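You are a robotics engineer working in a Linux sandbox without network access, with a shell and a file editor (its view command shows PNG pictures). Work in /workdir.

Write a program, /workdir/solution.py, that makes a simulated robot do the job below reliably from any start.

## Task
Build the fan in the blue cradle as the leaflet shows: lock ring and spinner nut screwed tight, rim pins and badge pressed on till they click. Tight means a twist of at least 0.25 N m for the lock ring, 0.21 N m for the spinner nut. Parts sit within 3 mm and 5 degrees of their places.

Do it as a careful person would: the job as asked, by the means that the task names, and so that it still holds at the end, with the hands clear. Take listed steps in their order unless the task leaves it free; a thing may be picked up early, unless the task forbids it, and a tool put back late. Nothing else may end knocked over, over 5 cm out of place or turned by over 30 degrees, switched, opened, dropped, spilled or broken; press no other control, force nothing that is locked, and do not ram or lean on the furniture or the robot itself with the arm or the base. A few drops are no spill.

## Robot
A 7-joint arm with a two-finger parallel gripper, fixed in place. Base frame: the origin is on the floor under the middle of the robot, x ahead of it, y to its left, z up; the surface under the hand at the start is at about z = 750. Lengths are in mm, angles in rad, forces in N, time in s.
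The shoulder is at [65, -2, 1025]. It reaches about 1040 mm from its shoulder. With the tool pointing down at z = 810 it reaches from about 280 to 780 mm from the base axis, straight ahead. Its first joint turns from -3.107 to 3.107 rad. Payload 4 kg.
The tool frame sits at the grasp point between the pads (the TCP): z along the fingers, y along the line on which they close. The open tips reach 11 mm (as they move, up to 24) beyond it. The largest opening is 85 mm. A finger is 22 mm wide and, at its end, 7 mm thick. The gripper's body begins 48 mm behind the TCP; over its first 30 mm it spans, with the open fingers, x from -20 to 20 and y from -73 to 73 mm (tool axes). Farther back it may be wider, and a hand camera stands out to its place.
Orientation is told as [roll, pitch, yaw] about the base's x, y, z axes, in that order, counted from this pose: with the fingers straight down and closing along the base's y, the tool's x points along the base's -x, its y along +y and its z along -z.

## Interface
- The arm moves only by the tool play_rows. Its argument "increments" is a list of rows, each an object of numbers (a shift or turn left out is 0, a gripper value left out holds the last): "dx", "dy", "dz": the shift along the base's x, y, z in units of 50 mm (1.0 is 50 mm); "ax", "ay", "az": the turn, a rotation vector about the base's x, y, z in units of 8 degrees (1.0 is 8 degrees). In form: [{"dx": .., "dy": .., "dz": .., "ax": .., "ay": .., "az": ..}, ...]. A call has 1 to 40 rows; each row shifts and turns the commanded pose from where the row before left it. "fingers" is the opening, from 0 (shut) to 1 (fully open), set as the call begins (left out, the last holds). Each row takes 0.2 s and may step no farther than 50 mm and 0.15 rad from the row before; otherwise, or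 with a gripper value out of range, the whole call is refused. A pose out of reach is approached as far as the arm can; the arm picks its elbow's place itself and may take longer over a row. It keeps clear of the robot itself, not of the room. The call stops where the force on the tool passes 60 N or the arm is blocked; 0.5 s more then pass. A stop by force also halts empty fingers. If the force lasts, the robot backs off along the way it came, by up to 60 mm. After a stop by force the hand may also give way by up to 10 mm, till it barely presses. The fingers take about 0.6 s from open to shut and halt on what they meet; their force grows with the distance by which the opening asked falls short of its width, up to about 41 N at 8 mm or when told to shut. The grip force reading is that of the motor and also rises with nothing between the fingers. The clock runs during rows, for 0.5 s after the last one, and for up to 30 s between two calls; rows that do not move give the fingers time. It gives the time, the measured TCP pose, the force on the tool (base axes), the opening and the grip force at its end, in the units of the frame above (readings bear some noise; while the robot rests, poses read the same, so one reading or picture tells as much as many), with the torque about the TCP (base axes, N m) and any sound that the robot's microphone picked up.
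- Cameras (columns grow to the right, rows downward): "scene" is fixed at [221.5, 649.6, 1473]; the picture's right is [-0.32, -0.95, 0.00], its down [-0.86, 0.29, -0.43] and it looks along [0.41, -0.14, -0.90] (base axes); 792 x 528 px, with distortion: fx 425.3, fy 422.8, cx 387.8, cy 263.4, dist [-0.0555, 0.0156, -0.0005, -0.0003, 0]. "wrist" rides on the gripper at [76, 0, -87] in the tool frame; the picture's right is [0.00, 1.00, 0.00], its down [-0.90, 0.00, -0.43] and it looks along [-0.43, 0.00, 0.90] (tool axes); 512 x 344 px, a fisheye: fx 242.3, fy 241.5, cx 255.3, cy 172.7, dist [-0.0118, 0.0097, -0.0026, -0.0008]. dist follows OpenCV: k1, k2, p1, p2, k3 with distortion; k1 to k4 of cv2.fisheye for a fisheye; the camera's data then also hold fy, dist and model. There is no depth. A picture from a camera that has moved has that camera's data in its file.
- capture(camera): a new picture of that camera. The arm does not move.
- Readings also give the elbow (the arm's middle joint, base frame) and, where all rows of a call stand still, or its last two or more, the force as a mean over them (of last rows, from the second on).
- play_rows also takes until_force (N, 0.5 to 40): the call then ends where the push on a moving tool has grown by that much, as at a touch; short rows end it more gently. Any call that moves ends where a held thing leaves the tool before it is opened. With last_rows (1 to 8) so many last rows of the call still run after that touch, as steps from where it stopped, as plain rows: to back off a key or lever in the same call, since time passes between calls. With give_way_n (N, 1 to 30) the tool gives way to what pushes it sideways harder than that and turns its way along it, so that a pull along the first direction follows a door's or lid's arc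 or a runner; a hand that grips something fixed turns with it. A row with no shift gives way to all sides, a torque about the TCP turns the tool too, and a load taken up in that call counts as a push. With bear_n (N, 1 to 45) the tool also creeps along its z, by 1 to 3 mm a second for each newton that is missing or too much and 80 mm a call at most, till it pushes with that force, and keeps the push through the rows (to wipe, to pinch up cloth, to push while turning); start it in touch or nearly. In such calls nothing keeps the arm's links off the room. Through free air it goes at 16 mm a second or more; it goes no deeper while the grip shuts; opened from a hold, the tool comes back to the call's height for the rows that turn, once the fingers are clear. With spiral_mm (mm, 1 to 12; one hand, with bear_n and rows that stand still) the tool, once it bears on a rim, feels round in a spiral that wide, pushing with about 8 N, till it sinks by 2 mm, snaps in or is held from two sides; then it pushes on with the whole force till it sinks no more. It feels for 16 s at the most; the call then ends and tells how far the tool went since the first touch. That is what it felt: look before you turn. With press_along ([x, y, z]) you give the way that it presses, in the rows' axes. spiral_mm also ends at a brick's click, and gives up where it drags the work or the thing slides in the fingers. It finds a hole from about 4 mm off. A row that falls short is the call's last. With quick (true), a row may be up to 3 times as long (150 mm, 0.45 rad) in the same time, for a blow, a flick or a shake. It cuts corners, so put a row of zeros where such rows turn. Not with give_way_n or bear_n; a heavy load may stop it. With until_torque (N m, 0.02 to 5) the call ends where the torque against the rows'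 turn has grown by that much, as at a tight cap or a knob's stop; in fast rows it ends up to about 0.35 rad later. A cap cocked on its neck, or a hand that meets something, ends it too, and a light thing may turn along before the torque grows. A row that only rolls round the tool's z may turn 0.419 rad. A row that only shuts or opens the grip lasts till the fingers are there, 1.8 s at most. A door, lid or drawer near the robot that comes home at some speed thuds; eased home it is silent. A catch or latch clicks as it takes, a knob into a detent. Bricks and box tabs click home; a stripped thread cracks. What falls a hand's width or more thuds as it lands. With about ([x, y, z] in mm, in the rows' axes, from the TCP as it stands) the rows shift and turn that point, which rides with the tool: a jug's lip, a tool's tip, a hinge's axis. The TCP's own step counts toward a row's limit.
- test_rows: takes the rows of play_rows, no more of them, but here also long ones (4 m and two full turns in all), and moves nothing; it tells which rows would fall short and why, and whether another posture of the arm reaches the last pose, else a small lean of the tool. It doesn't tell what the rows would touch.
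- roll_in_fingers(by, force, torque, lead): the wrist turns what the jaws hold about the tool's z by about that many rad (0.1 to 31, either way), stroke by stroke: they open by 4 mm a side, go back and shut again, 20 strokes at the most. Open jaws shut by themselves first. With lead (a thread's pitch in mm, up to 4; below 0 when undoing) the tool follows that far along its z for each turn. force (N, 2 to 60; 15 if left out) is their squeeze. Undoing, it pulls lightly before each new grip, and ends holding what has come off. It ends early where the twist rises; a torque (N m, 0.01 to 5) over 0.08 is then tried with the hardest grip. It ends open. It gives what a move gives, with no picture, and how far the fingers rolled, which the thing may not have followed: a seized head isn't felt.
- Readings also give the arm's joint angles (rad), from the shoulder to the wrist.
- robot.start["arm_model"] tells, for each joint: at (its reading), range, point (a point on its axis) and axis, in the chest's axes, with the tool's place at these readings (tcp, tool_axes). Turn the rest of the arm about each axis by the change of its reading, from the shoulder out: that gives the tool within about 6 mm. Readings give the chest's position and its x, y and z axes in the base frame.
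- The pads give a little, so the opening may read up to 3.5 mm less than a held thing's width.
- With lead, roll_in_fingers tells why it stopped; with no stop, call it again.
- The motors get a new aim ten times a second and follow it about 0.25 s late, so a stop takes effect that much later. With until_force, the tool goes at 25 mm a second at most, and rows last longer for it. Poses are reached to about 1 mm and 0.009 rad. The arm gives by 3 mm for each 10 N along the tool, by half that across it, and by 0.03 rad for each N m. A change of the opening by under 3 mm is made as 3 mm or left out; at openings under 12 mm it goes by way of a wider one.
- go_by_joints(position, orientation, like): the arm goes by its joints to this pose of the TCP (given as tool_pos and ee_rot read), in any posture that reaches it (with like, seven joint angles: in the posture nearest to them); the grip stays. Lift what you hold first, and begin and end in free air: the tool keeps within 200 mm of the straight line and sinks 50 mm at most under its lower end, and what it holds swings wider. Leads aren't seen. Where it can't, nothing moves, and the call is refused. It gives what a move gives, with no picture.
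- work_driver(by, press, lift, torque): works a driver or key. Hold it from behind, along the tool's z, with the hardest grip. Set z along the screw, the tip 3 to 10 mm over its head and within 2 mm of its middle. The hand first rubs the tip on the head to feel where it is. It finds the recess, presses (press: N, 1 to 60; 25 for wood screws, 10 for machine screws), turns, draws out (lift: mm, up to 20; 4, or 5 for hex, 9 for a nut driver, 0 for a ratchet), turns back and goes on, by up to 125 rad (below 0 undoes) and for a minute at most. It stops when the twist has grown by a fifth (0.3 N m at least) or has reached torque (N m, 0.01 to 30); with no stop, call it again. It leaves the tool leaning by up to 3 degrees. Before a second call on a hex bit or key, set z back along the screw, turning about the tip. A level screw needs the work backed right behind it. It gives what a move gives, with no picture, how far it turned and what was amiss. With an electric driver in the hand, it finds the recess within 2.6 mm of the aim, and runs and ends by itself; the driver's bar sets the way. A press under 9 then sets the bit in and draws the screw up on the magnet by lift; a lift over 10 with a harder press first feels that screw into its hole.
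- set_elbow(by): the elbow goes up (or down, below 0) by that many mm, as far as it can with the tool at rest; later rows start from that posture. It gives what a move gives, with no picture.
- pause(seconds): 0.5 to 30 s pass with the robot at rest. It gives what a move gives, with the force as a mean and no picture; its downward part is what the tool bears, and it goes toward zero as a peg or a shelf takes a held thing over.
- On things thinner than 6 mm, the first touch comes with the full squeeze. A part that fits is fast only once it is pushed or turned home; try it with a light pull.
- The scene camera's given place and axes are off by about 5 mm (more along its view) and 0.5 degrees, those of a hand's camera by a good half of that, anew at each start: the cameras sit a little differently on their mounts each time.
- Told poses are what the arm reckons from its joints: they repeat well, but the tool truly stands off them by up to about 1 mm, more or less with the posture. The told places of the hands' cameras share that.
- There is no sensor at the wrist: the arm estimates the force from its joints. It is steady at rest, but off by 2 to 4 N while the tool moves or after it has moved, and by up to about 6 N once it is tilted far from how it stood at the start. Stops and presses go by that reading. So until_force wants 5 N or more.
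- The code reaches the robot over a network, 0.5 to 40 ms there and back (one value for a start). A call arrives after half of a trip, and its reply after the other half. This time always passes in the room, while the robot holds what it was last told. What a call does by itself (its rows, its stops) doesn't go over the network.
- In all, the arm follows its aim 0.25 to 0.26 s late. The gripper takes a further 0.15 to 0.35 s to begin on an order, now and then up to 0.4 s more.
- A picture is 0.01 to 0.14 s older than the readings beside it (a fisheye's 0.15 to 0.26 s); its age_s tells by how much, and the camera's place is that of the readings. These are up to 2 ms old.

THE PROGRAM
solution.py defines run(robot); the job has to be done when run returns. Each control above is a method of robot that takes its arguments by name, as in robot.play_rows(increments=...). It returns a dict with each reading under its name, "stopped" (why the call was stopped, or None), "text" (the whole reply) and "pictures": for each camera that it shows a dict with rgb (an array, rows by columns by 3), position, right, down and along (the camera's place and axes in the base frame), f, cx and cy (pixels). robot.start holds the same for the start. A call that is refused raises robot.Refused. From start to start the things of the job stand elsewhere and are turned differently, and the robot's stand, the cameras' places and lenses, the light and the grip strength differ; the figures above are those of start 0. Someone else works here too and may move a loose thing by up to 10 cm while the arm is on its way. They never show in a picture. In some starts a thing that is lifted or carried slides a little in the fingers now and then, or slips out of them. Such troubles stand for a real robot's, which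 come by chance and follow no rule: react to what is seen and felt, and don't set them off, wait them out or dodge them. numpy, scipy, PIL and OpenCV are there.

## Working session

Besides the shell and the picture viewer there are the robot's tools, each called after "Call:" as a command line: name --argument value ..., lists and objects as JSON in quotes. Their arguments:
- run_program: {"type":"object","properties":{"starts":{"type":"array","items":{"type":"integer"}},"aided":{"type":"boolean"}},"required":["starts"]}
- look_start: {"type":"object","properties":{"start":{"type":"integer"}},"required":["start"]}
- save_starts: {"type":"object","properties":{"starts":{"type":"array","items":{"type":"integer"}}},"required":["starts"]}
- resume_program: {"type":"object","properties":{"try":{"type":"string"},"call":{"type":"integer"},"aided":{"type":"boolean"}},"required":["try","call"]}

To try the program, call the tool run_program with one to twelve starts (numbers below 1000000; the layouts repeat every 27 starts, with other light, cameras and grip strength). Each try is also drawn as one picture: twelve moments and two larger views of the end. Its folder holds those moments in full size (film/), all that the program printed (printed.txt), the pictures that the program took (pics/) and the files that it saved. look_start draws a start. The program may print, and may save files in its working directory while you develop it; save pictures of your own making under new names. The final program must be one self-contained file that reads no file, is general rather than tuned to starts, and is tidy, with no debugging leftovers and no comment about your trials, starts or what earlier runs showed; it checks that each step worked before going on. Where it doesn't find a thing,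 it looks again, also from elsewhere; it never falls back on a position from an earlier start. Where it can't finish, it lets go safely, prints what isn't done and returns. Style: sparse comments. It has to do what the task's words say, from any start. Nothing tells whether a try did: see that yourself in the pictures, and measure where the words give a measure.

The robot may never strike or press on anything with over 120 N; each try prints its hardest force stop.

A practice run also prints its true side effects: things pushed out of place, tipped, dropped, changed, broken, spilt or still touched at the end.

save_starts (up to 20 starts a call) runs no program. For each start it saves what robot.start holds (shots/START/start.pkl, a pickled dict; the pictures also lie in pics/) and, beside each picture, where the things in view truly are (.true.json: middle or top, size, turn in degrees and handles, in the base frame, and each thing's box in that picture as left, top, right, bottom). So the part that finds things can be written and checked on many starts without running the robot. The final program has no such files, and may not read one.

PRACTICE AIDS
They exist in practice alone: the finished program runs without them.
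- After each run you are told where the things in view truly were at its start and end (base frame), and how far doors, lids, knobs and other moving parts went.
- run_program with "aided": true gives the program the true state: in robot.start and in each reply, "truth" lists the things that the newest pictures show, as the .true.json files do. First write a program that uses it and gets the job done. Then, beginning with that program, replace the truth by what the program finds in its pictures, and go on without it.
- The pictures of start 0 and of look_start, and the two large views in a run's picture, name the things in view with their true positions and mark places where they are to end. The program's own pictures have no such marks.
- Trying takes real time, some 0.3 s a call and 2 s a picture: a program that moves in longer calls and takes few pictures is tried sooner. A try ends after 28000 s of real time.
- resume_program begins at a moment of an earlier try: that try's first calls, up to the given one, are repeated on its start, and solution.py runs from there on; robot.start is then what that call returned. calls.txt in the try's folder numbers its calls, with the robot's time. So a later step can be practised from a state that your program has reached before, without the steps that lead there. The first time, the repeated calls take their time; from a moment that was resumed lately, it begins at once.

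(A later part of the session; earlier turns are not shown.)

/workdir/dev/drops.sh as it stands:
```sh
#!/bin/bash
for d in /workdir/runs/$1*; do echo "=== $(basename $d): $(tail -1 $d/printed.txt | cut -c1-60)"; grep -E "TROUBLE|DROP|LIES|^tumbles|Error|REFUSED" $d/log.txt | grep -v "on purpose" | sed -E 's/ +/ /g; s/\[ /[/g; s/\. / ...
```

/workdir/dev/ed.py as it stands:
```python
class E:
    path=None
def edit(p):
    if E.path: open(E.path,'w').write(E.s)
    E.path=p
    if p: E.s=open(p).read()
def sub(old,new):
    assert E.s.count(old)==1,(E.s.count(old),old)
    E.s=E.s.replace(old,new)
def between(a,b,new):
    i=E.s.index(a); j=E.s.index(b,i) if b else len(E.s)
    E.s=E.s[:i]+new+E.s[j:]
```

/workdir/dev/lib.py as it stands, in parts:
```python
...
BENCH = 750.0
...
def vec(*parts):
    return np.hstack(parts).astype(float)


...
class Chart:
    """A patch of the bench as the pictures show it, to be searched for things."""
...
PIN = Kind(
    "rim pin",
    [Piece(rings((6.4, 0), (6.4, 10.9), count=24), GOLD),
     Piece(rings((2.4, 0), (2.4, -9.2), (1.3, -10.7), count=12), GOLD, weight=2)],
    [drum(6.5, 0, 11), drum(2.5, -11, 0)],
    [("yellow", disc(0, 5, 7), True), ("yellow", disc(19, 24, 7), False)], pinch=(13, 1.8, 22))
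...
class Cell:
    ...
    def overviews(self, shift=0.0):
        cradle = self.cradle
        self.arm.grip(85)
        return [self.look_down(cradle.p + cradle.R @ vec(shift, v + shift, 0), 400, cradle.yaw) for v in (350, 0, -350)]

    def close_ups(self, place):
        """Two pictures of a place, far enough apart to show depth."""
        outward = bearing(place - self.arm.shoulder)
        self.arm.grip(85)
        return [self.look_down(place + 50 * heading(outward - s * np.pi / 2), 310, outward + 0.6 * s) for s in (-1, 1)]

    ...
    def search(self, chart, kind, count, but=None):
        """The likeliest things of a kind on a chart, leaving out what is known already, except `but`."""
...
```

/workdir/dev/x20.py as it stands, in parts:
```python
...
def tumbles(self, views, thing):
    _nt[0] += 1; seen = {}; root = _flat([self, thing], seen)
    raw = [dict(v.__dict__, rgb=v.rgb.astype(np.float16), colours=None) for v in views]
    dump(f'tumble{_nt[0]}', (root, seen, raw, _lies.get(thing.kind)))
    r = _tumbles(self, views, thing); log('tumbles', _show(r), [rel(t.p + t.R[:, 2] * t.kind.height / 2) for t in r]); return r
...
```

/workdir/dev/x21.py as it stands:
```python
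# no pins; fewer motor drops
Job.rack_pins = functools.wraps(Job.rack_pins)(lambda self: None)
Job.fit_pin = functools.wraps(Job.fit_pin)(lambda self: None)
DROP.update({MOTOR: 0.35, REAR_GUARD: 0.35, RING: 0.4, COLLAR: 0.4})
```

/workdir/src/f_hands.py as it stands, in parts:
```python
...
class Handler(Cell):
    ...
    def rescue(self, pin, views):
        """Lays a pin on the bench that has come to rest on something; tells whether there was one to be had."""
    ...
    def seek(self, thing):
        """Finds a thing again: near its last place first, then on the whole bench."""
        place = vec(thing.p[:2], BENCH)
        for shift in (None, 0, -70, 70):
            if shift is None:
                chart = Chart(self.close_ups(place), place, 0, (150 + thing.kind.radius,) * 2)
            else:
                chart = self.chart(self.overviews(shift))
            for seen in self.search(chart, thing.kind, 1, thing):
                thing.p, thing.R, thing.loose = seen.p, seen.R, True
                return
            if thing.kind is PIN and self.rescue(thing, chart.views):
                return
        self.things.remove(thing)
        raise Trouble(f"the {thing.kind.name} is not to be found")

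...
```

```bash
cd /workdir && PYTHONPATH=dev python - <<'E'
from ed import *
edit('src/f_hands.py')
between("        place = vec(thing.p[:2], BENCH)\n        for shift in (None", "        self.things.remove(thing)", '''        place, views = vec(thing.p[:2], BENCH), []
        for shift in (None, 0, -70, 70):
            if shift is None:
                chart = Chart(self.close_ups(place), place, 0, (150 + thing.kind.radius,) * 2)
            else:
                chart = self.chart(self.overviews(shift))
            views += chart.views
            found = self.search(chart, thing.kind, 1, thing)
            if not found and shift is not None and thing.kind is not PIN:
                found = self.tumbles(views, thing)
            for seen in found:
                thing.p, thing.R, thing.loose = seen.p, seen.R, True
                return
            if thing.kind is PIN and self.rescue(thing, chart.views):
                return
''')
edit(None)
E
dev/build.sh dev/spy2.py dev/x11.py dev/x20.py dev/x21.py; cat dev/dbg.py | head -120
```

```text
# ==== dev helpers
import pickle as _pk, time as _time, json as _json, os as _os, traceback as _tb
np.set_printoptions(precision=2, suppress=True, linewidth=200)
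_LOG = open('log.txt', 'w')
def log(*a):
    print(*a, file=_LOG, flush=True)
def dump(name, obj):
    _pk.dump(obj, open(name + '.pkl', 'wb'))
_KEYS = ('time', 'tool_pos', 'ee_rot', 'force', 'wrist_torque', 'width', 'grip_force', 'joint angles', 'elbow', 'chest position', 'chest axes', 'truth')
class Spy:
    def __init__(self, robot, n=0):
        self._r, self.n, self.start, self.Refused = robot, n, robot.start, robot.Refused
        self.truth = robot.start.get('truth'); self.last = robot.start
    def __getattr__(self, name):
        f = getattr(self._r, name)
        def call(**k):
            self.n += 1
            try: r = f(**k)
            except self.Refused as e:
                log(f'  #{self.n} {name} REFUSED {e}'); raise
            if r.get('truth'): self.truth = r['truth']
            if 'tool_pos' in r: self.last = r
            extra = [l for l in r['text'].split('\n') if l.split(':')[0] not in _KEYS and not l.startswith(('mean force', 'picture', 'wrist', 'scene', 'joints allow'))]
            opts = {a: (round(b, 2) if isinstance(b, float) else b) for a, b in k.items() if a not in ('increments', 'like', 'position', 'orientation')}
            if name != 'capture' and (name != 'pause' or extra):
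                log(f"  #{self.n} {name[:4]}{len(k.get('increments', ''))or''} {opts or ''} t{r.get('time')} p{r.get('tool_pos')} f{r.get('mean force', r.get('force'))} m{r.get('wrist_torque')} q{[round(x, 1) for x in r.get('joint angles', [])[:3]]} w{r.get('width')} g{r.get('grip_force')}", ' | '.join(extra)[:400])
            return r
        return call
_KINDS = {k.name: k for k in list(globals().values()) if isinstance(k, Kind)}
class _P(_pk.Pickler):
    def persistent_id(self, o):
        if isinstance(o, Kind): return o.name
        if isinstance(o, Spy): return '@robot'
class _U(_pk.Unpickler):
    def persistent_load(self, i): return self.robot if i == '@robot' else _KINDS[i]
    def find_class(self, m, n): return globals()[n] if n in globals() and isinstance(globals()[n], type) else super().find_class(m, n)
def _flat(o, seen):
    if isinstance(o, Kind): return ('@kind', o.name)
    if isinstance(o, Spy): return ('@robot',)
    if isinstance(o, View): return None
    if isinstance(o, tuple) and o and o[0] is Trouble: return ('@mishaps',)
    if type(o).__name__ in globals() and hasattr(o, '__dict__') and not isinstance(o, np.ndarray):
        if id(o) not in seen:
            seen[id(o)] = None; seen[id(o)] = (type(o).__name__, {k: _flat(v, seen) for k, v in o.__dict__.items()})
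        return ('@obj', id(o))
    if isinstance(o, list): return [_flat(v, seen) for v in o]
    if isinstance(o, dict): return {k: _flat(v, seen) for k, v in o.items() if k not in ('pictures',) and not isinstance(k, Kind)}
    return o
def checkpoint(job, name):
    seen = {}; root = _flat(job, seen)
    dump('ck_' + name, (root, seen, job.robot.n, job.robot.last['time'])); log(f'== checkpoint {name} call {job.robot.n} t={job.robot.last["time"]}')
def restore(robot, folder, name):
    root, seen, n, t = _pk.load(open(f'/workdir/runs/{folder}/ck_{name}.pkl', 'rb'))
    spy = Spy(robot, n); objs = {i: object.__new__(globals()[c]) for i, (c, _) in seen.items()}
    def un(o):
        if isinstance(o, tuple) and o and isinstance(o[0], str):
            if o[0] == '@kind': return _KINDS[o[1]]
            if o[0] == '@robot': return spy
            if o[0] == '@mishaps': return Trouble, robot.Refused
            if o[0] == '@obj': return objs[o[1]]
        if isinstance(o, list): return [un(v) for v in o]
        if isinstance(o, dict): return {k: un(v) for k, v in o.items()}
        return o
    for i, (c, d) in seen.items(): objs[i].__dict__.update(un(d))
    log('restored', name, n, t, robot.start.get('time'))
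    return un(root)
_shot = [0]
def snap(view, items, tag, scale=2):
    im = cv2.resize(np.clip(view.rgb[..., ::-1], 0, 255).astype(np.uint8), None, fx=scale, fy=scale, interpolation=cv2.INTER_CUBIC)
    for pieces, p, R in items:
        m = edge_matches(view, pieces, p, R, 2)
        for a, b in zip(view.project(m[:, :3] @ R.T + p), m):
            ok = b[7] > .5 and abs((a - b[3:5]) @ b[5:7]) < .9
            cv2.circle(im, tuple(np.round(((a + .5) * scale - .5) * 8).astype(int)), 6, (0, 0, 255) if ok else (255, 0, 255), -1, cv2.LINE_AA, 3)
    _shot[0] += 1
    cv2.imwrite(f's{_shot[0]:02d}_{tag.replace(" ", "_")}.jpg', im)
```

Call:
run_program --starts '[78,79,83,86,89,90]' --aided true

```text
start 78: the program ran to its end; ended at 724 s after 447 calls; force stops 0; side effects: none; picture: runs/065_start78/film.png
truly, at the start (base frame, mm): fan motor middle [536.0, 385.0, 813.0], turned -138.0 degrees; dished rear guard middle [105.0, 512.0, 772.0], turned -44.0 degrees; shaft collar middle [540.0, 303.0, 755.0], turned -123.0 degrees; small impeller middle [434.0, 683.0, 761.0], turned 109.0 degrees; small front guard middle [592.0, -5.0, 782.0], turned 106.0 degrees; lock ring middle [449.0, 223.0, 757.0], turned -40.0 degrees; spinner nut middle [530.0, 207.0, 761.0], turned 133.0 degrees; centre badge middle [260.0, 599.0, 755.0], turned 12.0 degrees; rim pin middle [346.0, 478.0, 756.0], turned -114.0 degrees; rim pin middle [273.0, 414.0, 756.0], turned 76.0 degrees; rim pin middle [298.0, 292.0, 756.0], turned -22.0 degrees; rim pin middle [492.0, 280.0, 756.0], turned 39.0 degrees; rim pin middle [421.0, 108.0, 756.0], turned 0.0 degrees; rim pin middle [584.0, 287.0, 756.0], turned 135.0 degrees
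truly, at the end (base frame, mm): fan motor middle [375.0, 360.0, 823.0], turned -45.0 degrees; dished rear guard middle [371.0, 416.0, 845.0], turned -153.0 degrees; shaft collar middle [580.0, 361.0, 755.0], turned -124.0 degrees; small impeller middle [434.0, 683.0, 761.0], turned 109.0 degrees; small front guard middle [592.0, -5.0, 782.0], turned 106.0 degrees; lock ring middle [456.0, 168.0, 757.0], turned -39.0 degrees; spinner nut middle [530.0, 207.0, 761.0], turned 133.0 degrees; centre badge middle [260.0, 599.0, 755.0], turned 12.0 degrees; rim pin middle [542.0, 436.0, 756.0], turned 20.0 degrees; rim pin middle [390.0, 518.0, 756.0], turned -104.0 degrees; rim pin middle [418.0, 241.0, 756.0], turned 50.0 degrees; rim pin middle [506.0, 330.0, 756.0], turned -141.0 degrees; rim pin middle [687.0, 145.0, 756.0], turned -150.0 degrees; rim pin middle [593.0, 277.0, 757.0], turned -165.0 degrees; leaflet middle [709.0, 453.0, 883.0], turned -53.0 degrees
Stopped: the rear guard was not found. Not done: rear guard, lock ring, shaft collar, impeller, spinner nut, front guard, rim pin 1, rim pin 2, rim pin 3, rim pin 4, rim pin 5, rim pin 6, badge.

start 79: the program ran to its end; ended at 622 s after 386 calls; force stops 0; side effects: none; picture: runs/065_start79/film.png
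truly, at the start (base frame, mm): fan motor middle [582.0, 207.0, 813.0], turned 91.0 degrees; dished rear guard middle [289.0, 465.0, 772.0], turned -53.0 degrees; shaft collar middle [635.0, 156.0, 755.0], turned -36.0 degrees; small impeller middle [561.0, 673.0, 761.0], turned 47.0 degrees; small front guard middle [766.0, -19.0, 782.0], turned 86.0 degrees; lock ring middle [959.0, 150.0, 757.0], turned -180.0 degrees; spinner nut middle [686.0, 328.0, 761.0], turned 130.0 degrees; centre badge middle [469.0, 535.0, 755.0], turned -96.0 degrees; rim pin middle [532.0, 460.0, 756.0], turned 84.0 degrees; rim pin middle [441.0, 284.0, 756.0], turned -130.0 degrees; rim pin middle [686.0, 261.0, 756.0], turned -90.0 degrees; rim pin middle [574.0, 417.0, 756.0], turned -105.0 degrees; rim pin middle [565.0, 104.0, 756.0], turned 24.0 degrees; rim pin middle [432.0, 332.0, 756.0], turned -143.0 degrees
truly, at the end (base frame, mm): fan motor middle [256.0, 485.0, 819.0], turned 133.0 degrees; dished rear guard middle [281.0, 460.0, 772.0], turned -62.0 degrees; shaft collar middle [635.0, 156.0, 755.0], turned -36.0 degrees; small impeller middle [561.0, 673.0, 761.0], turned 47.0 degrees; small front guard middle [766.0, -19.0, 782.0], turned 86.0 degrees; lock ring middle [959.0, 150.0, 757.0], turned -180.0 degrees; spinner nut middle [686.0, 328.0, 761.0], turned 130.0 degrees; centre badge middle [469.0, 535.0, 755.0], turned -96.0 degrees; rim pin middle [532.0, 460.0, 756.0], turned 84.0 degrees; rim pin middle [441.0, 284.0, 756.0], turned -130.0 degrees; rim pin middle [686.0, 261.0, 756.0], turned -90.0 degrees; rim pin middle [574.0, 417.0, 756.0], turned -105.0 degrees; rim pin middle [565.0, 104.0, 756.0], turned 24.0 degrees; rim pin middle [432.0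, 332.0, 756.0], turned -143.0 degrees; leaflet middle [801.0, 419.0, 883.0], turned -50.0 degrees
Stopped: the motor was not found. Not done: motor, racking the last pins, clearing the cradle's surroundings, rear guard, lock ring, shaft collar, impeller, spinner nut, front guard, rim pin 1, rim pin 2, rim pin 3, rim pin 4, rim pin 5, rim pin 6, badge.

start 83: the program ran to its end; ended at 629 s after 282 calls; force stops 0; side effects: none; picture: runs/065_start83/film.png
truly, at the start (base frame, mm): fan motor middle [419.0, 474.0, 813.0], turned -123.0 degrees; dished rear guard middle [94.0, 535.0, 772.0], turned -40.0 degrees; shaft collar middle [452.0, 326.0, 755.0], turned -129.0 degrees; small impeller middle [337.0, 745.0, 761.0], turned -77.0 degrees; small front guard middle [511.0, 105.0, 782.0], turned 5.0 degrees; lock ring middle [597.0, 379.0, 757.0], turned -45.0 degrees; spinner nut middle [713.0, 224.0, 761.0], turned 94.0 degrees; centre badge middle [112.0, 763.0, 755.0], turned 113.0 degrees; rim pin middle [479.0, 378.0, 756.0], turned 27.0 degrees; rim pin middle [229.0, 409.0, 756.0], turned 145.0 degrees; rim pin middle [326.0, 272.0, 756.0], turned 59.0 degrees; rim pin middle [277.0, 174.0, 756.0], turned 18.0 degrees; rim pin middle [493.0, 459.0, 756.0], turned -100.0 degrees; rim pin middle [265.0, 301.0, 756.0], turned -94.0 degrees
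truly, at the end (base frame, mm): fan motor middle [339.0, 396.0, 823.0], turned -44.0 degrees; dished rear guard middle [339.0, 396.0, 842.0], turned -106.0 degrees; shaft collar middle [351.0, 356.0, 833.0], turned -73.0 degrees; small impeller middle [337.0, 745.0, 761.0], turned -77.0 degrees; small front guard middle [511.0, 105.0, 782.0], turned 5.0 degrees; lock ring middle [339.0, 396.0, 831.0], turned 130.0 degrees; spinner nut middle [713.0, 224.0, 761.0], turned 94.0 degrees; centre badge middle [112.0, 763.0, 755.0], turned 113.0 degrees; rim pin middle [488.0, 383.0, 756.0], turned -153.0 degrees; rim pin middle [374.0, 571.0, 757.0], turned -95.0 degrees; rim pin middle [434.0, 328.0, 756.0], turned -121.0 degrees; rim pin middle [612.0, 294.0, 757.0], turned -162.0 degrees; rim pin middle [648.0, 224.0, 756.0], turned -160.0 degrees; rim pin middle [522.0, 347.0, 757.0], turned -154.0 degrees
Stopped: the shaft collar cannot be reached. Not done: shaft collar, impeller, spinner nut, front guard, rim pin 1, rim pin 2, rim pin 3, rim pin 4, rim pin 5, rim pin 6, badge.

start 86: the program ran to its end; ended at 1593 s after 863 calls; force stops 0; side effects: none; picture: runs/065_start86/film.png
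truly, at the start (base frame, mm): fan motor middle [706.0, 152.0, 813.0], turned 150.0 degrees; dished rear guard middle [97.0, 571.0, 772.0], turned -49.0 degrees; shaft collar middle [644.0, 238.0, 755.0], turned -97.0 degrees; small impeller middle [308.0, 694.0, 761.0], turned -47.0 degrees; small front guard middle [542.0, 59.0, 782.0], turned -141.0 degrees; lock ring middle [510.0, 433.0, 757.0], turned -53.0 degrees; spinner nut middle [513.0, 295.0, 761.0], turned -132.0 degrees; centre badge middle [178.0, 768.0, 755.0], turned 12.0 degrees; rim pin middle [226.0, 448.0, 756.0], turned -36.0 degrees; rim pin middle [286.0, 473.0, 756.0], turned 98.0 degrees; rim pin middle [288.0, 287.0, 756.0], turned -116.0 degrees; rim pin middle [208.0, 386.0, 756.0], turned -80.0 degrees; rim pin middle [449.0, 506.0, 756.0], turned 150.0 degrees; rim pin middle [559.0, 345.0, 756.0], turned -156.0 degrees
truly, at the end (base frame, mm): 
Stopped: the badge could not be measured. Not done: badge.

start 89: the program ran to its end; ended at 901 s after 472 calls; force stops 0; side effects: none; picture: runs/065_start89/film.png
truly, at the start (base frame, mm): fan motor middle [919.0, 119.0, 813.0], turned 160.0 degrees; dished rear guard middle [204.0, 446.0, 772.0], turned -143.0 degrees; shaft collar middle [858.0, 13.0, 755.0], turned -96.0 degrees; small impeller middle [464.0, 576.0, 761.0], turned 30.0 degrees; small front guard middle [661.0, -3.0, 782.0], turned -47.0 degrees; lock ring middle [499.0, 116.0, 757.0], turned 0.0 degrees; spinner nut middle [613.0, 299.0, 761.0], turned -124.0 degrees; centre badge middle [339.0, 726.0, 755.0], turned 106.0 degrees; rim pin middle [500.0, -55.0, 756.0], turned 15.0 degrees; rim pin middle [622.0,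 188.0, 756.0], turned -148.0 degrees; rim pin middle [656.0, 252.0, 756.0], turned 56.0 degrees; rim pin middle [391.0, 305.0, 756.0], turned 78.0 degrees; rim pin middle [380.0, 348.0, 756.0], turned 80.0 degrees; rim pin middle [590.0, 222.0, 756.0], turned 15.0 degrees
truly, at the end (base frame, mm): fan motor middle [481.0, 254.0, 823.0], turned 136.0 degrees; dished rear guard middle [481.0, 254.0, 842.0], turned 73.0 degrees; small impeller middle [486.0, 260.0, 861.0], turned 90.0 degrees; small front guard middle [667.0, 11.0, 782.0], turned -47.0 degrees; lock ring middle [481.0, 254.0, 831.0], turned -45.0 degrees; spinner nut middle [481.0, 254.0, 890.0], turned -70.0 degrees; centre badge middle [339.0, 726.0, 755.0], turned 106.0 degrees; rim pin middle [500.0, -55.0, 756.0], turned 15.0 degrees; rim pin middle [671.0, -184.0, 756.0], turned -29.0 degrees; rim pin middle [224.0, 261.0, 757.0], turned -162.0 degrees; rim pin middle [249.0, 624.0, 757.0], turned -100.0 degrees; rim pin middle [590.0, 222.0, 756.0], turned 15.0 degrees; leaflet middle [756.0, 394.0, 883.0], turned -46.0 degrees
Stopped: the spinner nut cannot be reached. Not done: spinner nut, front guard, rim pin 1, rim pin 2, rim pin 3, rim pin 4, rim pin 5, rim pin 6, badge.

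start 90: the program ran to its end; ended at 738 s after 360 calls; force stops 0; side effects: none; picture: runs/065_start90/film.png
truly, at the start (base frame, mm): fan motor middle [559.0, 202.0, 813.0], turned -59.0 degrees; dished rear guard middle [214.0, 513.0, 772.0], turned -34.0 degrees; shaft collar middle [877.0, 245.0, 755.0], turned -56.0 degrees; small impeller middle [444.0, 663.0, 761.0], turned -45.0 degrees; small front guard middle [754.0, 36.0, 782.0], turned 89.0 degrees; lock ring middle [654.0, 305.0, 757.0], turned -46.0 degrees; spinner nut middle [486.0, 129.0, 761.0], turned -143.0 degrees; centre badge middle [303.0, 707.0, 755.0], turned 148.0 degrees; rim pin middle [344.0, 330.0, 756.0], turned -124.0 degrees; rim pin middle [369.0, 282.0, 756.0], turned 81.0 degrees; rim pin middle [611.0, 410.0, 756.0], turned -107.0 degrees; rim pin middle [250.0, 300.0, 756.0], turned -96.0 degrees; rim pin middle [453.0, 492.0, 756.0], turned -136.0 degrees; rim pin middle [453.0, 184.0, 756.0], turned 4.0 degrees
truly, at the end (base frame, mm): fan motor middle [481.0, 325.0, 823.0], turned -44.0 degrees; dished rear guard middle [481.0, 325.0, 842.0], turned -47.0 degrees; shaft collar middle [547.0, 285.0, 759.0], turned -75.0 degrees; small impeller middle [444.0, 663.0, 761.0], turned -45.0 degrees; small front guard middle [754.0, 36.0, 782.0], turned 89.0 degrees; lock ring middle [481.0, 325.0, 831.0], turned -13.0 degrees; spinner nut middle [486.0, 129.0, 761.0], turned -143.0 degrees; centre badge middle [303.0, 707.0, 755.0], turned 148.0 degrees; rim pin middle [559.0, 63.0, 757.0], turned -154.0 degrees; rim pin middle [478.0, 463.0, 756.0], turned 51.0 degrees; rim pin middle [562.0, 135.0, 756.0], turned 13.0 degrees; rim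 pin middle [630.0, 313.0, 756.0], turned -156.0 degrees; rim pin middle [562.0, 206.0, 756.0], turned 14.0 degrees; rim pin middle [488.0, 64.0, 757.0], turned -146.0 degrees
Stopped: the shaft collar cannot be reached. Not done: shaft collar, impeller, spinner nut, front guard, rim pin 1, rim pin 2, rim pin 3, rim pin 4, rim pin 5, rim pin 6, badge.
```

```bash
cd /workdir && dev/drops.sh 065 110 40
```

```text
=== 065_start78: Stopped: the rear guard was not found. Not done: rear guard,
 DROP rim pin@[147.2 74.5 26.8]y-24t90 13 13
 DROP rim pin@[-76.7 -20.4 68.1]y15t90 6 22
 DROP rear guard@[0.4 -1.2 150.9]y-45t0 11 11|tumbles (rear guard@[0.5 -9 83]y10t34) [([0.4, -20.6, 100])]| LIES dished rear guard [-0.2 -21.3 101] -109.0 tilt 34
 DROP rear guard@[-2.8 26.5 155.2]y-43t3 10 10|      3 tumbles () []| ! the rear guard is not to be found| LIES dished rear guard [35.9 41.7 95] -153.0 tilt 54|      3  ! the rear guard was not found|
=== 065_start79: Stopped: the motor was not found. Not done: motor, racking t
 DROP motor@[0.3 -0.2 54.4]y-225t0 7 7|tumbles (motor@[-7 -3.2 10.5]y-225t7) [([0 , -0.9, 73.1])]| LIES fan motor [0.6 0.6 73] 135.0 tilt 0|tumbles (motor@[-6.3 4 12.3]y-45t7) [([-0.5, -0.6, 74.8])]| LIES fan motor [0.6 0.6 73] 135.0 tilt 0|tumbles (motor@[-6.6 -3.7 10.7]y-45t6) [([-0.5, -0.6, 73.4])]| LIES fan motor [0.6 0.6 73] 135.0 tilt 0|tumbles (motor@[-6.3 4.2 11.5]y-45t7) [([-0.3, -0.6, 74.1])]| LIES fan motor [0.6 0.6 73] 135.0 tilt 0|tumbles (motor@[-6.3 3.4 12.9]y-45t6) [([-0.3, 0.1, 75.5])]| LIES fan motor [0.6 0.6 73] 135.0 tilt 0|tumbles (motor@[-6.7 3.4 12.8]y-225t7) [([-0.3, -0.1, 75.4])]| LIES fan motor [0.6 0.6 73] 135.0 tilt 0|tumbles (motor@[-6.5 -3.5 10.7]y-225t6) [([-0.4, -0.7, 73.3])]| LIES fan motor [0.6 0.6 73] 135.0 tilt 0| ! the motor could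 not be measured|tumbles (motor@[-6.6 4 12.3]y-45t7) [([-0.5, -0.8, 74.8])]| LIES fan motor [0.6 0.6 73] 135.0 tilt 0|tumbles (motor@[-6.3 -3.7 10.5]y-225t6) [([-0.5, -0.4, 73.2])]| LIES fan motor [0.6 0.6 73] 135.0 tilt 0|tumbles (motor@[-6.5 -3.1 11.8]y-45t6) [([-0.4, -0.7, 74.5])]| LIES fan motor [0.6 0.6 73] 135.0 tilt 0
 DROP motor@[-65.8 306.1 91.7]y-45t2 8 15|      3 tumbles () []| ! the motor is not to be found| LIES fan motor [-96.5 322.3 69] 133.0 tilt 3|      2  ! the motor was not found|
=== 065_start83: Stopped: the shaft collar cannot be reached. Not done: shaft
 DROP shaft collar@[45.4 -194.5 19.6]y0t0 3 3| LIES shaft collar [44.2 -194.2 5] -129.0 tilt 0
 DROP shaft collar@[14.9 -35.2 152.3]y-24t0 7 8|tumbles (shaft collar@[-14 -39.9 79.5]y-204t47) [([-17 , -37.8, 83])]| LIES shaft collar [-20.3 -36.6 83] -73.0 tilt 90|      4  ! the shaft collar cannot be reached|
=== 065_start86: Stopped: the badge could not be measured. Not done: badge.
 DROP motor@[-0.1 -0.7 53.5]y-225t0 12 12|tumbles (motor@[7.2 -3.3 14.3]y-45t9) [([-1.3, 0.6, 76.6])]| LIES fan motor [-0.6 0.1 73] 135.0 tilt 0
 DROP motor@[119.8 130.2 20.3]y-45t0 7 7| LIES fan motor [113.1 133.8 63] 135.0 tilt 0
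 DROP lock ring@[145.4 129.2 19]y-0t0 5 5| LIES lock ring [145.7 129.6 7] -55.0 tilt 0
 DROP spinner nut@[45.4 -195.3 20.3]y-0t0 3 3| LIES spinner nut [45.5 -195.8 11] -136.0 tilt 0
 DROP shaft collar@[98.7 -237.3 151.5]y-3t0 4 11| LIES shaft collar [92.8 -195 5] -75.0 tilt 0
 DROP shaft collar@[0.2 0.8 151.8]y0t0 9 9|tumbles (shaft collar@[-0.9 -0.4 92.2]y23t6) [([-0.3, -0.4, 97.2])]| LIES shaft collar [0.1 -0.6 95] -41.0 tilt 0
 DROP impeller@[120.5 229.7 19.9]y73t0 4 4| LIES small impeller [115.9 222.9 11] -43.0 tilt 0
 DROP impeller@[43 54.6 152.7]y43t0 8 10|tumbles (impeller@[17 23.3 119.9]y-208t14) [([18.9, 25.2, 130.5])]| LIES small impeller [12.1 24.1 132] -87.0 tilt 15
 DROP badge@[70.7 329.6 20.3]y0t0 4 4| LIES centre badge [69.9 329.6 5] 17.0 tilt 0
 DROP badge@[69.8 329.9 212.2]y-0t0 4 14|      7  LIES centre badge [69.9 329.6 218] 17.0 tilt 0|      2  ! the badge could not be measured|      6  LIES centre badge [69.9 329.6 218] 17.0 tilt 0|      2  ! the badge could not be measured|      6  LIES centre badge [69.9 329.6 218] 17.0 tilt 0|      2  ! the badge could not be measured|
=== 065_start89: Stopped: the spinner nut cannot be reached. Not done: spinne
 DROP motor@[-121.8 -384.6 97.9]y-204t0 4 16|tumbles (motor@[-90.1 -324.3 44.6]y-201t3) [([-93.5, -325.6, 107.5])]| LIES fan motor [-93.2 -325.7 107] 159.0 tilt 4
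 DROP spinner nut@[95.1 -194.8 19.9]y0t0 5 5| LIES spinner nut [95.5 -196.2 11] -121.0 tilt 0
 DROP impeller@[-24.7 5.5 152.2]y-270t0 12 13|tumbles (impeller@[-0.2 -0.3 99.6]y-148t0) [([-0.2, -0.3, 110.6])]| LIES small impeller [8.4 1 111] 92.0 tilt 0
 DROP impeller@[-0.6 -0.4 151]y-150t0 9 9|tumbles (impeller@[-0.5 0.2 99.8]y-148t0) [([-0.5, 0.1, 110.8])]| LIES small impeller [7.7 1.7 111] 92.0 tilt 0
 DROP spinner nut@[-0 -0.9 151.4]y60t0 11 11| LIES spinner nut [-0.1 -0.4 140] -70.0 tilt 0|      8  ! the spinner nut cannot be reached|
=== 065_start90: Stopped: the shaft collar cannot be reached. Not done: shaft
 ! the motor did not go into the cradle| LIES fan motor [-31.4 -139.2 63] -59.0 tilt 0
 DROP lock ring@[69.7 -195 19.5]y0t0 3 3| LIES lock ring [70.3 -195.9 7] -44.0 tilt 0
 DROP shaft collar@[70.2 -194.9 19.2]y30t0 8 8| LIES shaft collar [70.3 -194.5 5] -37.0 tilt 0
 DROP shaft collar@[62.1 -150.7 151.3]y-0t0 4 8|tumbles (shaft collar@[-70.5 -193.5 15.8]y-54t121) [([-74.8, -193.6, 13.2])]| LIES shaft collar [18.2 -75.6 9] -75.0 tilt 90|      3  ! the shaft collar cannot be reached|
```

```bash
cd /workdir && cat dev/slips.py; python dev/slips.py 05 060 061 062 2>&1 | cut -c1-200 | head -70
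```

```text
import sys,glob,re
for pre in sys.argv[1:]:
  for f in sorted(glob.glob(f'runs/{pre}*/log.txt')):
    L=open(f).read().split('\n'); grip=None; n=0
    for i,l in enumerate(L):
        m=re.search(r"#\d+ play1 \{'fingers': 0.0\} t([\d.]+) p\[([^\]]*)\].* w([\d.]+)",l)
        if m and float(m[3])>3: grip=(float(m[1]),[float(x) for x in m[2].split(',')],m[3]); n+=1
        if 'left the tool' in l and '#' in l:
            m=re.search(r" t([\d.]+) p\[([^\]]*)\]",l); p=[float(x) for x in m[2].split(',')]
            sk=[k for k in L[i:i+60] if k.startswith('search') and not k.split('->')[1].strip().startswith('()')][:1]
            d=sum((a-b)**2 for a,b in zip(p[:2],grip[1][:2]))**.5
            print(f[5:16],'grip#',n,'w',grip[2],'dt %.1f'%(float(m[1])-grip[0]),'dxy %.0f dz %.0f'%(d,p[2]-grip[1][2]),re.sub(r' +',' ',sk[0])[:130] if sk else 'NOT FOUND')
052_start42 grip# 25 w 12.4 dt 4.7 dxy 200 dz 192 search(rim pin 1 rim pin@[ 17.6 -3.2 207.4]y-39t0) -> (rim pin@[-175.6 -215.4 6.5]y-212t90) [1.2s]
055_start44 grip# 4 w 12.4 dt 3.4 dxy 8 dz 40 search(rim pin 1 rim pin@[ 106. -180.8 46.5]y-123t90) -> (rim pin@[ 120.2 -174.3 11. ]y-209t180) [0.2s]
056_start50 grip# 18 w 8.8 dt 2.6 dxy 26 dz 152 search(rear guard 1 rear guard@[-79.7 261.3 151.8]y8t0) -> (rear guard@[-68.6 238. 0. ]y13t0) [0.3s]
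056_start53 grip# 16 w 26.9 dt 2.9 dxy 212 dz 54 NOT FOUND
056_start58 grip# 18 w 17.6 dt 2.4 dxy 37 dz 153 search(shaft collar 1 shaft collar@[ 83.3 -159.1 152.6]y5t0) -> (shaft collar@[ 60.8 -173.8 0. ]y0t0) [0.0s]
056_start62 grip# 17 w 29.9 dt 2.5 dxy 113 dz 30 search(spinner nut 1 spinner nut@[ 94.6 -170.4 29.8]y0t0) -> (spinner nut@[ 111.5 -120.9 0. ]y0t0) [0.0s]
056_start62 grip# 19 w 6.4 dt 2.7 dxy 78 dz 152 search(rear guard 1 rear guard@[-24.6 255.9 152.2]y31t0) -> (rear guard@[-48.7 236.9 0. ]y24t0) [0.3s]
056_start65 grip# 2 w 12.4 dt 5.0 dxy 104 dz 70 search(rim pin 1 rim pin@[-109.2 -114. 69.2]y-35t62) -> (rim pin@[-106.1 -120. 6.5]y-114t90) [0.3s]
056_start65 grip# 14 w 12.4 dt 7.0 dxy 148 dz 47 search(rim pin 1 rim pin@[-170.6 -50.7 42.7]y-45t0) -> (rim pin@[321.1 614.7 6.5]y31t90) [0.5s]
059_start50 grip# 8 w 12.8 dt 1.4 dxy 0 dz 40 search(rim pin 1 rim pin@[-170.3 -17.1 56.1]y45t0) -> (rim pin@[ 10.4 -14.5 10.7]y86t116) [1.7s]
060_start50 grip# 15 w 12.4 dt 8.2 dxy 415 dz 46 search(rim pin 1 rim pin@[-201.1 -74.8 42.5]y-29t3) -> (rim pin@[-208.1 -43.8 6.5]y-15t90) [0.3s]
062_start63 grip# 4 w 12.8 dt 4.3 dxy 94 dz 69 search(rim pin 1 rim pin@[18.7 45.3 67.7]y-19t64) -> (rim pin@[ 2. 126.7 6.5]y-248t90) [0.4s]
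062_start63 grip# 10 w 12.8 dt 7.0 dxy 248 dz 46 search(rim pin 1 rim pin@[-170.5 85.2 43.7]y-270t0) -> (rim pin@[-181.2 88.4 10.6]y20t115) [0.2s]
062_start74 grip# 15 w 8.0 dt 2.3 dxy 9 dz 151 search(rear guard 1 rear guard@[-93.8 231.5 151.5]y18t0) -> (rear guard@[-117.1 203.6 0. ]y18t0) [0.3s]
062_start74 grip# 26 w 12.9 dt 1.0 dxy 1 dz 41 NOT FOUND
062_start74 grip# 36 w 42.0 dt 3.7 dxy 240 dz 212 search(badge 1 badge@[ -4.5 103. 212.3]y0t0) -> (badge@[ 88.9 106. 0. ]y0t0) [0.1s]
062_start76 grip# 10 w 12.7 dt 7.5 dxy 231 dz 69 search(rim pin 1 rim pin@[-114. -25.9 67.3]y-3t29) -> (rim pin@[-114.5 -13.6 6.5]y37t90) [0.3s]
```

```bash
cd /workdir && grep -n -B14 -A3 "motor did not go" runs/065_start90/log.txt | cut -c1-190 | head -60; grep -n "HOLD motor\|check_hold motor\|seen motor" runs/065_start90/log.txt | head
```

```text
71-  #73 play1  t136.1 p[478.9, 328.1, 880.2] f[-1.7, -0.2, -4.3] m[-0.18, -0.45, -0.23] q[0.7, 0.7, 0.1] w26.3 g43.0 
72-  #74 play1  t136.8 p[478.0, 326.4, 879.7] f[1.6, -0.1, -3.1] m[-0.14, -0.36, -0.1] q[0.7, 0.7, 0.1] w26.3 g42.8 
73-  #75 play27 {'until_force': 8} t138.2 p[477.6, 325.7, 879.4] f[-1.2, 0.7, -3.6] m[-0.28, -0.39, -0.06] q[0.7, 0.7, 0.1] w26.3 g42.7 stopped in row 5: the force on the tool changed by as 
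74-  #76 play1  t139.0 p[477.3, 325.9, 880.3] f[-0.7, -0.8, -3.3] m[-0.24, -0.39, 0.0] q[0.7, 0.7, 0.1] w26.3 g42.9 
75-  #77 play1  t139.7 p[477.7, 325.3, 879.9] f[0.5, 1.5, -1.2] m[-0.32, -0.2, -0.02] q[0.7, 0.7, 0.1] w26.3 g42.8 
76-  #78 play27 {'until_force': 8} t141.3 p[478.1, 325.3, 877.4] f[-2.2, -0.5, -5.5] m[0.0, -0.22, -0.2] q[0.7, 0.7, 0.1] w26.3 g42.9 stopped in row 6: the force on the tool changed by as mu
77-  #79 play1  t142.0 p[477.4, 324.7, 880.3] f[-1.2, 0.6, -3.8] m[-0.02, -0.13, -0.19] q[0.7, 0.7, 0.1] w26.3 g42.6 
78-  #80 play1  t142.7 p[479.4, 323.5, 879.8] f[-1.8, 0.7, -2.5] m[0.01, 0.1, -0.21] q[0.7, 0.7, 0.1] w26.3 g43.5 
79-  #81 play27 {'until_force': 8} t148.1 p[479.6, 323.5, 856.6] f[-1.9, 3.9, -3.1] m[-0.02, -0.22, -0.07] q[0.7, 0.7, 0.1] w26.3 g42.7 stopped in row 24: the force on the tool changed by as
80-  #82 play3  t149.2 p[479.4, 322.6, 879.4] f[-1.8, 0.9, -4.6] m[-0.12, -0.24, -0.24] q[0.7, 0.7, 0.1] w26.3 g43.0 
81-  #83 play1  t149.9 p[481.1, 324.0, 878.7] f[-3.8, 2.9, -4.5] m[-0.04, -0.21, -0.13] q[0.7, 0.7, 0.1] w26.3 g42.6 
82-  #84 play27 {'until_force': 8} t154.9 p[481.4, 324.0, 857.1] f[-1.6, 1.8, -1.5] m[-0.12, 0.01, -0.05] q[0.7, 0.7, 0.1] w26.3 g42.5 stopped in row 23: the force on the tool changed by as 
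83-  #85 play3  t156.1 p[481.7, 323.2, 879.7] f[-1.2, 2.1, -4.9] m[-0.22, -0.18, -0.23] q[0.7, 0.7, 0.1] w26.3 g42.6 
84-lower([ 0.  0. 10.] 27) -> False [0.1s]
85:fit_motor() TROUBLE the motor did not go into the cradle
86-  #87 play5 {'until_force': 12} t158.6 p[482.1, 323.2, 899.2] f[-2.2, 0.8, -3.9] m[0.0, -0.34, -0.18] q[0.7, 0.7, 0.1] w26.3 g43.0 
87-  #88 play5  t160.3 p[558.6, 201.8, 858.9] f[-1.6, 2.1, -4.9] m[-0.32, -0.17, -0.14] q[0.5, 0.7, 0.1] w26.3 g43.1 
88-  #89 play18 {'until_force': 5} t163.2 p[557.9, 202.2, 847.6] f[-1.4, 1.9, -3.8] m[-0.25, -0.21, -0.06] q[0.5, 0.7, 0.1] w26.3 g42.7 stopped in row 12: the force on the tool changed by as
35:  seen motor@[ -32.1 -142.     0. ]y-239t0 q0.67 moved [-0.06 -0.14]
43:   check_hold motor -> True changed 0.6 
44:   HOLD motor truth-believed (tool) [-0.1 -0.1 -0. ] tilt 0 vs 0 
106:  seen motor@[ -31.5 -139.5    0. ]y-239t0 q0.78 moved [ 0.02 -0.14]
114:   check_hold motor -> True changed 0.7 
115:   HOLD motor truth-believed (tool) [0.2 0.6 0.4] tilt 0 vs 0 
```

```bash
cd /workdir && sed -n 30,72p runs/065_start90/log.txt | cut -c1-200; sed -n 104,124p runs/065_start90/log.txt | cut -c1-200
```

```text
== checkpoint rack_pins call 35 t=60.0
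>> STEP fit_motor t 60.0
plan(motor@[ -32. -142.    0.]y-239t0 (([ 0.  0. 10.]) ([ 0.  0. 10.]))) -> (grip(side -15 lean 0 cost 0.0) ([ 0.  0. 10.])) [0.1s]
  #36 play1 {'fingers': 0.59} t71.0 p[492.5, 214.2, 915.2] f[-1.23, 0.56, -0.34] m[0.01, -0.07, 0.01] q[0.9, 0.5, 0.4] w50.4 g0.1 
  #37 play6  t72.7 p[558.6, 202.9, 878.2] f[-1.3, -0.4, -0.7] m[0.08, -0.28, -0.04] q[0.5, 0.7, 0.1] w50.0 g0.0 
  seen motor@[ -32.1 -142.     0. ]y-239t0 q0.67 moved [-0.06 -0.14]
plan(motor@[ -32.1 -142.     0. ]y-239t0 (([ 0.  0. 10.]) ([ 0.  0. 10.]))) -> (grip(side -15 lean 0 cost 0.0) ([ 0.  0. 10.])) [0.1s]
  #40 play1  t74.6 p[558.0, 202.4, 860.5] f[-2.3, 0.7, -0.9] m[-0.08, -0.3, -0.13] q[0.5, 0.7, 0.1] w50.4 g0.1 
  #41 play8 {'until_force': 7} t76.7 p[558.0, 202.2, 838.8] f[-2.7, 1.1, 0.8] m[0.01, -0.37, -0.1] q[0.5, 0.7, 0.1] w50.0 g0.1 
  #42 play1 {'fingers': 0.0} t77.8 p[558.3, 203.3, 839.0] f[-2.15, 2.6, 1.01] m[-0.02, -0.34, -0.04] q[0.5, 0.7, 0.1] w26.3 g42.2 
  #43 play3  t78.9 p[558.1, 202.1, 878.6] f[-2.0, 1.7, -4.8] m[-0.16, -0.26, -0.15] q[0.5, 0.7, 0.1] w26.3 g43.3 
  #44 play5  t80.4 p[479.8, 324.6, 893.2] f[-1.2, 0.6, -4.5] m[-0.02, -0.07, -0.11] q[0.7, 0.7, 0.1] w26.3 g43.0 
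  fit motor at [-0.7 -0.1 54.6] d[-0.19  0.69  0.4 ] r[ 0.24 -0.03  0.36] q0.51 -> s2
   check_hold motor -> True changed 0.6 
   HOLD motor truth-believed (tool) [-0.1 -0.1 -0. ] tilt 0 vs 0 
  #47 play1  t82.2 p[479.9, 325.3, 878.5] f[-1.8, 1.7, -4.8] m[-0.24, -0.23, -0.12] q[0.7, 0.7, 0.1] w26.3 g42.9 
  #48 play27 {'until_force': 8} t87.3 p[480.1, 325.7, 855.7] f[-0.5, 0.3, -0.7] m[0.04, -0.04, -0.12] q[0.7, 0.7, 0.1] w26.3 g43.0 stopped in row 23: the force on the tool changed by as much as was as
  #49 play3  t88.4 p[480.0, 325.5, 879.0] f[-1.3, 1.3, -4.8] m[-0.12, -0.03, 0.01] q[0.7, 0.7, 0.1] w26.3 g42.3 
  #50 play1  t89.2 p[481.0, 325.4, 878.8] f[-1.5, 0.3, -4.6] m[0.02, -0.14, -0.06] q[0.7, 0.7, 0.1] w26.3 g43.0 
  #51 play27 {'until_force': 8} t94.3 p[480.8, 325.3, 856.0] f[-3.0, 3.6, -2.7] m[-0.36, -0.29, -0.09] q[0.7, 0.7, 0.1] w26.3 g42.6 stopped in row 23: the force on the tool changed by as much as was a
  #52 play3  t95.4 p[481.5, 325.1, 878.5] f[-1.1, 2.6, -5.1] m[-0.32, -0.03, -0.15] q[0.7, 0.7, 0.1] w26.3 g42.8 
  #53 play1  t96.1 p[480.5, 326.6, 878.2] f[-0.6, 1.3, -5.3] m[-0.04, -0.11, -0.08] q[0.7, 0.7, 0.1] w26.3 g42.8 
  #54 play27 {'until_force': 8} t101.2 p[480.6, 326.2, 856.2] f[-1.0, 0.4, -2.5] m[-0.19, -0.08, 0.05] q[0.7, 0.7, 0.1] w26.3 g42.4 stopped in row 23: the force on the tool changed by as much as was a
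  #55 play3  t102.3 p[480.4, 326.9, 879.0] f[-2.0, -0.3, -4.7] m[0.12, -0.32, -0.13] q[0.7, 0.7, 0.1] w26.3 g43.0 
  #56 play1  t103.0 p[479.5, 326.1, 878.9] f[-1.0, 0.2, -4.3] m[-0.03, -0.16, -0.11] q[0.7, 0.7, 0.1] w26.3 g42.8 
  #57 play27 {'until_force': 8} t108.3 p[479.6, 325.8, 856.1] f[-1.9, 0.8, -2.7] m[0.06, -0.37, -0.1] q[0.7, 0.7, 0.1] w26.3 g43.0 stopped in row 24: the force on the tool changed by as much as was as
  #58 play3  t109.4 p[479.4, 325.8, 879.1] f[-2.2, 0.2, -3.7] m[0.04, -0.31, -0.11] q[0.7, 0.7, 0.1] w26.3 g43.1 
  #59 play1  t110.1 p[479.9, 324.9, 878.5] f[-2.0, 1.0, -2.0] m[0.05, -0.16, -0.1] q[0.7, 0.7, 0.1] w26.3 g42.7 
  #60 play27 {'until_force': 8} t115.3 p[480.3, 325.2, 856.0] f[-0.8, 1.2, -1.8] m[-0.07, -0.06, -0.07] q[0.7, 0.7, 0.1] w26.3 g42.8 stopped in row 23: the force on the tool changed by as much as was 
  #61 play3  t116.4 p[480.4, 324.2, 879.0] f[-2.2, 1.6, -4.0] m[-0.23, -0.32, -0.08] q[0.7, 0.7, 0.1] w26.3 g42.7 
  #62 play1  t117.1 p[482.1, 325.3, 879.2] f[-2.8, 1.3, -2.5] m[-0.11, -0.23, -0.21] q[0.7, 0.7, 0.1] w26.3 g42.7 
  #63 play27 {'until_force': 8} t122.4 p[481.1, 325.4, 856.2] f[-1.9, 0.8, -2.8] m[-0.1, -0.09, -0.04] q[0.7, 0.7, 0.1] w26.3 g43.1 stopped in row 24: the force on the tool changed by as much as was a
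  #64 play3  t123.5 p[482.1, 324.7, 879.2] f[-2.7, 1.2, -4.6] m[-0.23, -0.42, -0.06] q[0.7, 0.7, 0.1] w26.3 g42.8 
  #65 play1  t124.2 p[481.6, 326.0, 877.9] f[-3.0, 0.2, -5.5] m[-0.14, -0.25, 0.04] q[0.7, 0.7, 0.1] w26.3 g42.9 
  #66 play27 {'until_force': 8} t129.0 p[482.4, 325.9, 857.2] f[-2.8, -1.5, -2.0] m[-0.2, -0.22, 0.02] q[0.7, 0.7, 0.1] w26.3 g43.3 stopped in row 21: the force on the tool changed by as much as was a
  #67 play3  t130.1 p[481.9, 326.5, 878.6] f[-0.8, 0.1, -6.3] m[0.09, 0.0, -0.22] q[0.7, 0.7, 0.1] w26.3 g42.9 
  #68 play1  t130.8 p[481.0, 327.6, 879.7] f[-0.8, 0.3, -3.0] m[-0.2, -0.3, -0.12] q[0.7, 0.7, 0.1] w26.3 g42.7 
  #69 play27 {'until_force': 8} t132.4 p[480.7, 327.5, 879.4] f[-0.9, 1.1, -3.9] m[-0.23, -0.25, -0.15] q[0.7, 0.7, 0.1] w26.3 g42.9 stopped in row 5: the force on the tool changed by as much as was a
  #70 play1  t133.1 p[480.1, 328.5, 880.2] f[-0.6, 1.3, -3.5] m[-0.35, -0.33, -0.19] q[0.7, 0.7, 0.1] w26.3 g43.1 
  #71 play1  t133.8 p[479.6, 327.3, 880.3] f[1.4, 1.3, -2.7] m[-0.24, -0.3, -0.09] q[0.7, 0.7, 0.1] w26.3 g42.7 
  #72 play27 {'until_force': 8} t135.4 p[480.0, 326.9, 879.1] f[-0.4, -0.2, -2.7] m[-0.28, -0.22, -0.13] q[0.7, 0.7, 0.1] w26.3 g43.1 stopped in row 5: the force on the tool changed by as much as was 
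  #73 play1  t136.1 p[478.9, 328.1, 880.2] f[-1.7, -0.2, -4.3] m[-0.18, -0.45, -0.23] q[0.7, 0.7, 0.1] w26.3 g43.0 
  #74 play1  t136.8 p[478.0, 326.4, 879.7] f[1.6, -0.1, -3.1] m[-0.14, -0.36, -0.1] q[0.7, 0.7, 0.1] w26.3 g42.8 
  #101 play1 {'fingers': 0.59} t178.3 p[559.3, 128.8, 948.3] f[0.01, 2.62, -0.22] m[-0.34, 0.11, -0.06] q[-0.1, 0.4, -0.2] w50.0 g0.0 
  #102 play9  t180.6 p[557.4, 205.2, 878.6] f[-2.0, 2.0, 1.4] m[-0.16, -0.25, -0.11] q[0.4, 0.7, 0.1] w50.0 g0.0 
  seen motor@[ -31.5 -139.5    0. ]y-239t0 q0.78 moved [ 0.02 -0.14]
plan(motor@[ -31.5 -139.5    0. ]y-239t0 (([ 0.  0. 10.]) ([ 0.  0. 10.]))) -> (grip(side 30 lean 0 cost 0.0) ([ 0.  0. 10.])) [0.0s]
  #105 play1  t182.5 p[557.0, 204.9, 860.6] f[-1.5, 1.9, -1.7] m[-0.13, -0.14, 0.02] q[0.4, 0.7, 0.1] w50.0 g0.0 
  #106 play8 {'until_force': 7} t184.6 p[557.4, 204.8, 837.7] f[-0.7, 0.3, 0.0] m[-0.04, 0.02, -0.18] q[0.4, 0.7, 0.1] w50.0 g0.1 
  #107 play1 {'fingers': 0.0} t186.4 p[557.5, 204.7, 837.7] f[-0.32, 0.17, 0.28] m[-0.04, 0.07, -0.14] q[0.4, 0.7, 0.1] w27.4 g42.5 
  #108 play3  t187.5 p[557.1, 204.6, 877.9] f[0.4, 1.2, -4.2] m[-0.14, 0.12, -0.15] q[0.4, 0.7, 0.1] w27.4 g42.9 
  #109 play5  t189.3 p[480.5, 325.8, 891.7] f[-3.2, -0.1, -3.8] m[-0.05, -0.47, -0.13] q[0.7, 0.7, 0.0] w27.4 g42.7 
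  fit motor at [-0.9  0.1 53. ] d[-0.68 -0.43 -0.95] r[-0.06  0.27  0.27] q0.61 -> s4
   check_hold motor -> True changed 0.7 
   HOLD motor truth-believed (tool) [0.2 0.6 0.4] tilt 0 vs 0 
  #112 play1  t191.0 p[481.5, 326.0, 876.4] f[-0.7, 0.7, -3.6] m[-0.09, -0.1, -0.1] q[0.7, 0.7, 0.0] w27.4 g42.6 
  #113 play27 {'until_force': 8} t196.9 p[481.2, 325.8, 847.7] f[-4.1, 0.4, 2.3] m[-0.26, -0.43, 0.0] q[0.7, 0.7, 0.0] w27.4 g43.0 
lower([ 0.  0. 10.] 27) -> True [0.0s]
  #114 play1 {'fingers': 0.34} t199.2 p[481.4, 326.0, 847.4] f[-1.67, 1.68, -1.33] m[-0.17, -0.16, -0.11] q[0.7, 0.7, 0.0] w28.8 g0.1 
  #115 play1 {'fingers': 0.59} t200.4 p[481.4, 326.0, 847.3] f[-1.58, 1.61, -0.97] m[-0.17, -0.15, -0.11] q[0.7, 0.7, 0.0] w50.8 g0.1 
  #116 play6  t202.1 p[480.6, 325.9, 920.0] f[-0.4, 0.6, -0.2] m[0.0, -0.02, -0.19] q[0.7, 0.6, 0.0] w50.8 g0.1 
  #117 play1 {'fingers': 1.0} t203.2 p[480.9, 326.1, 919.5] f[-1.08, 0.76, -0.53] m[-0.08, -0.19, -0.13] q[0.7, 0.6, 0.0] w85.3 g0.1 
  #118 play7  t205.1 p[480.4, 326.0, 919.2] f[-1.2, -0.1, -0.7] m[0.09, -0.2, -0.08] q[0.6, 0.6, -0.2] w85.3 g0.1 
  #121 play13  t209.3 p[480.5, 325.6, 919.4] f[-1.6, -0.9, 0.3] m[0.14, -0.25, -0.08] q[0.8, 0.6, 0.2] w85.3 g0.1 
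```

```bash
cd /workdir && for d in runs/056* runs/06[0-5]*; do n=$(grep -c "play27 {'until_force': 8}" $d/log.txt); w=$(grep -m1 "play27 {'until_force': 8}" $d/log.txt | sed -E 's/.*p\[[^,]*, [^,]*, ([0-9.]+)\].* w([0-9.]+).*/\1 \2/'); echo -n "$(basename $d | sed 's/_start/:/') n$n $w | "; done; echo
```

```text
056:48 n1 848.3 27.2 | 056:49 n1 848.5 26.3 | 056:50 n1 848.0 27.2 | 056:51 n1 848.8 26.9 | 056:52 n1 847.5 27.2 | 056:53 n13 872.1 26.9 | 056:58 n1 848.4 26.5 | 056:62 n1 848.5 27.3 | 056:64 n1 847.7 26.2 | 056:65 n1 847.9 26.8 | 056:66 n1 847.7 27.1 | 060:50 n0  | 061:50 n0  | 062:63 n1 849.0 27.2 | 062:67 n1 848.8 27.2 | 062:68 n1 848.3 27.2 | 062:69 n1 848.3 27.2 | 062:70 n1 848.8 27.2 | 062:71 n1 849.0 27.2 | 062:72 n1 848.5 27.4 | 062:73 n14 871.6 26.8 | 062:74 n1 848.1 27.3 | 062:75 n1 848.3 27.2 | 062:76 n1 848.3 26.4 | 062:77 n1 848.5 27.2 | 063:78 n0  | 063:79 n0  | 063:80 n0  | 063:81 n0  | 063:82 n1 848.9 26.6 | 063:83 n0  | 063:84 n0  | 063:85 n0  | 063:86 n0  | 063:87 n0  | 064:78 n1 848.3 27.3 | 064:79 n1 847.4 26.4 | 064:82 n1 848.5 27.4 | 064:83 n1 849.2 26.9 | 064:86 n1 848.7 26.5 | 064:88 n1 847.8 26.8 | 064:89 n0  | 064:90 n0  | 065:78 n1 848.5 27.3 | 065:79 n0  | 065:83 n1 848.5 26.9 | 065:86 n1 848.7 27.2 | 065:89 n1 848.3 26.9 | 065:90 n14 855.7 26.3 | 
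```

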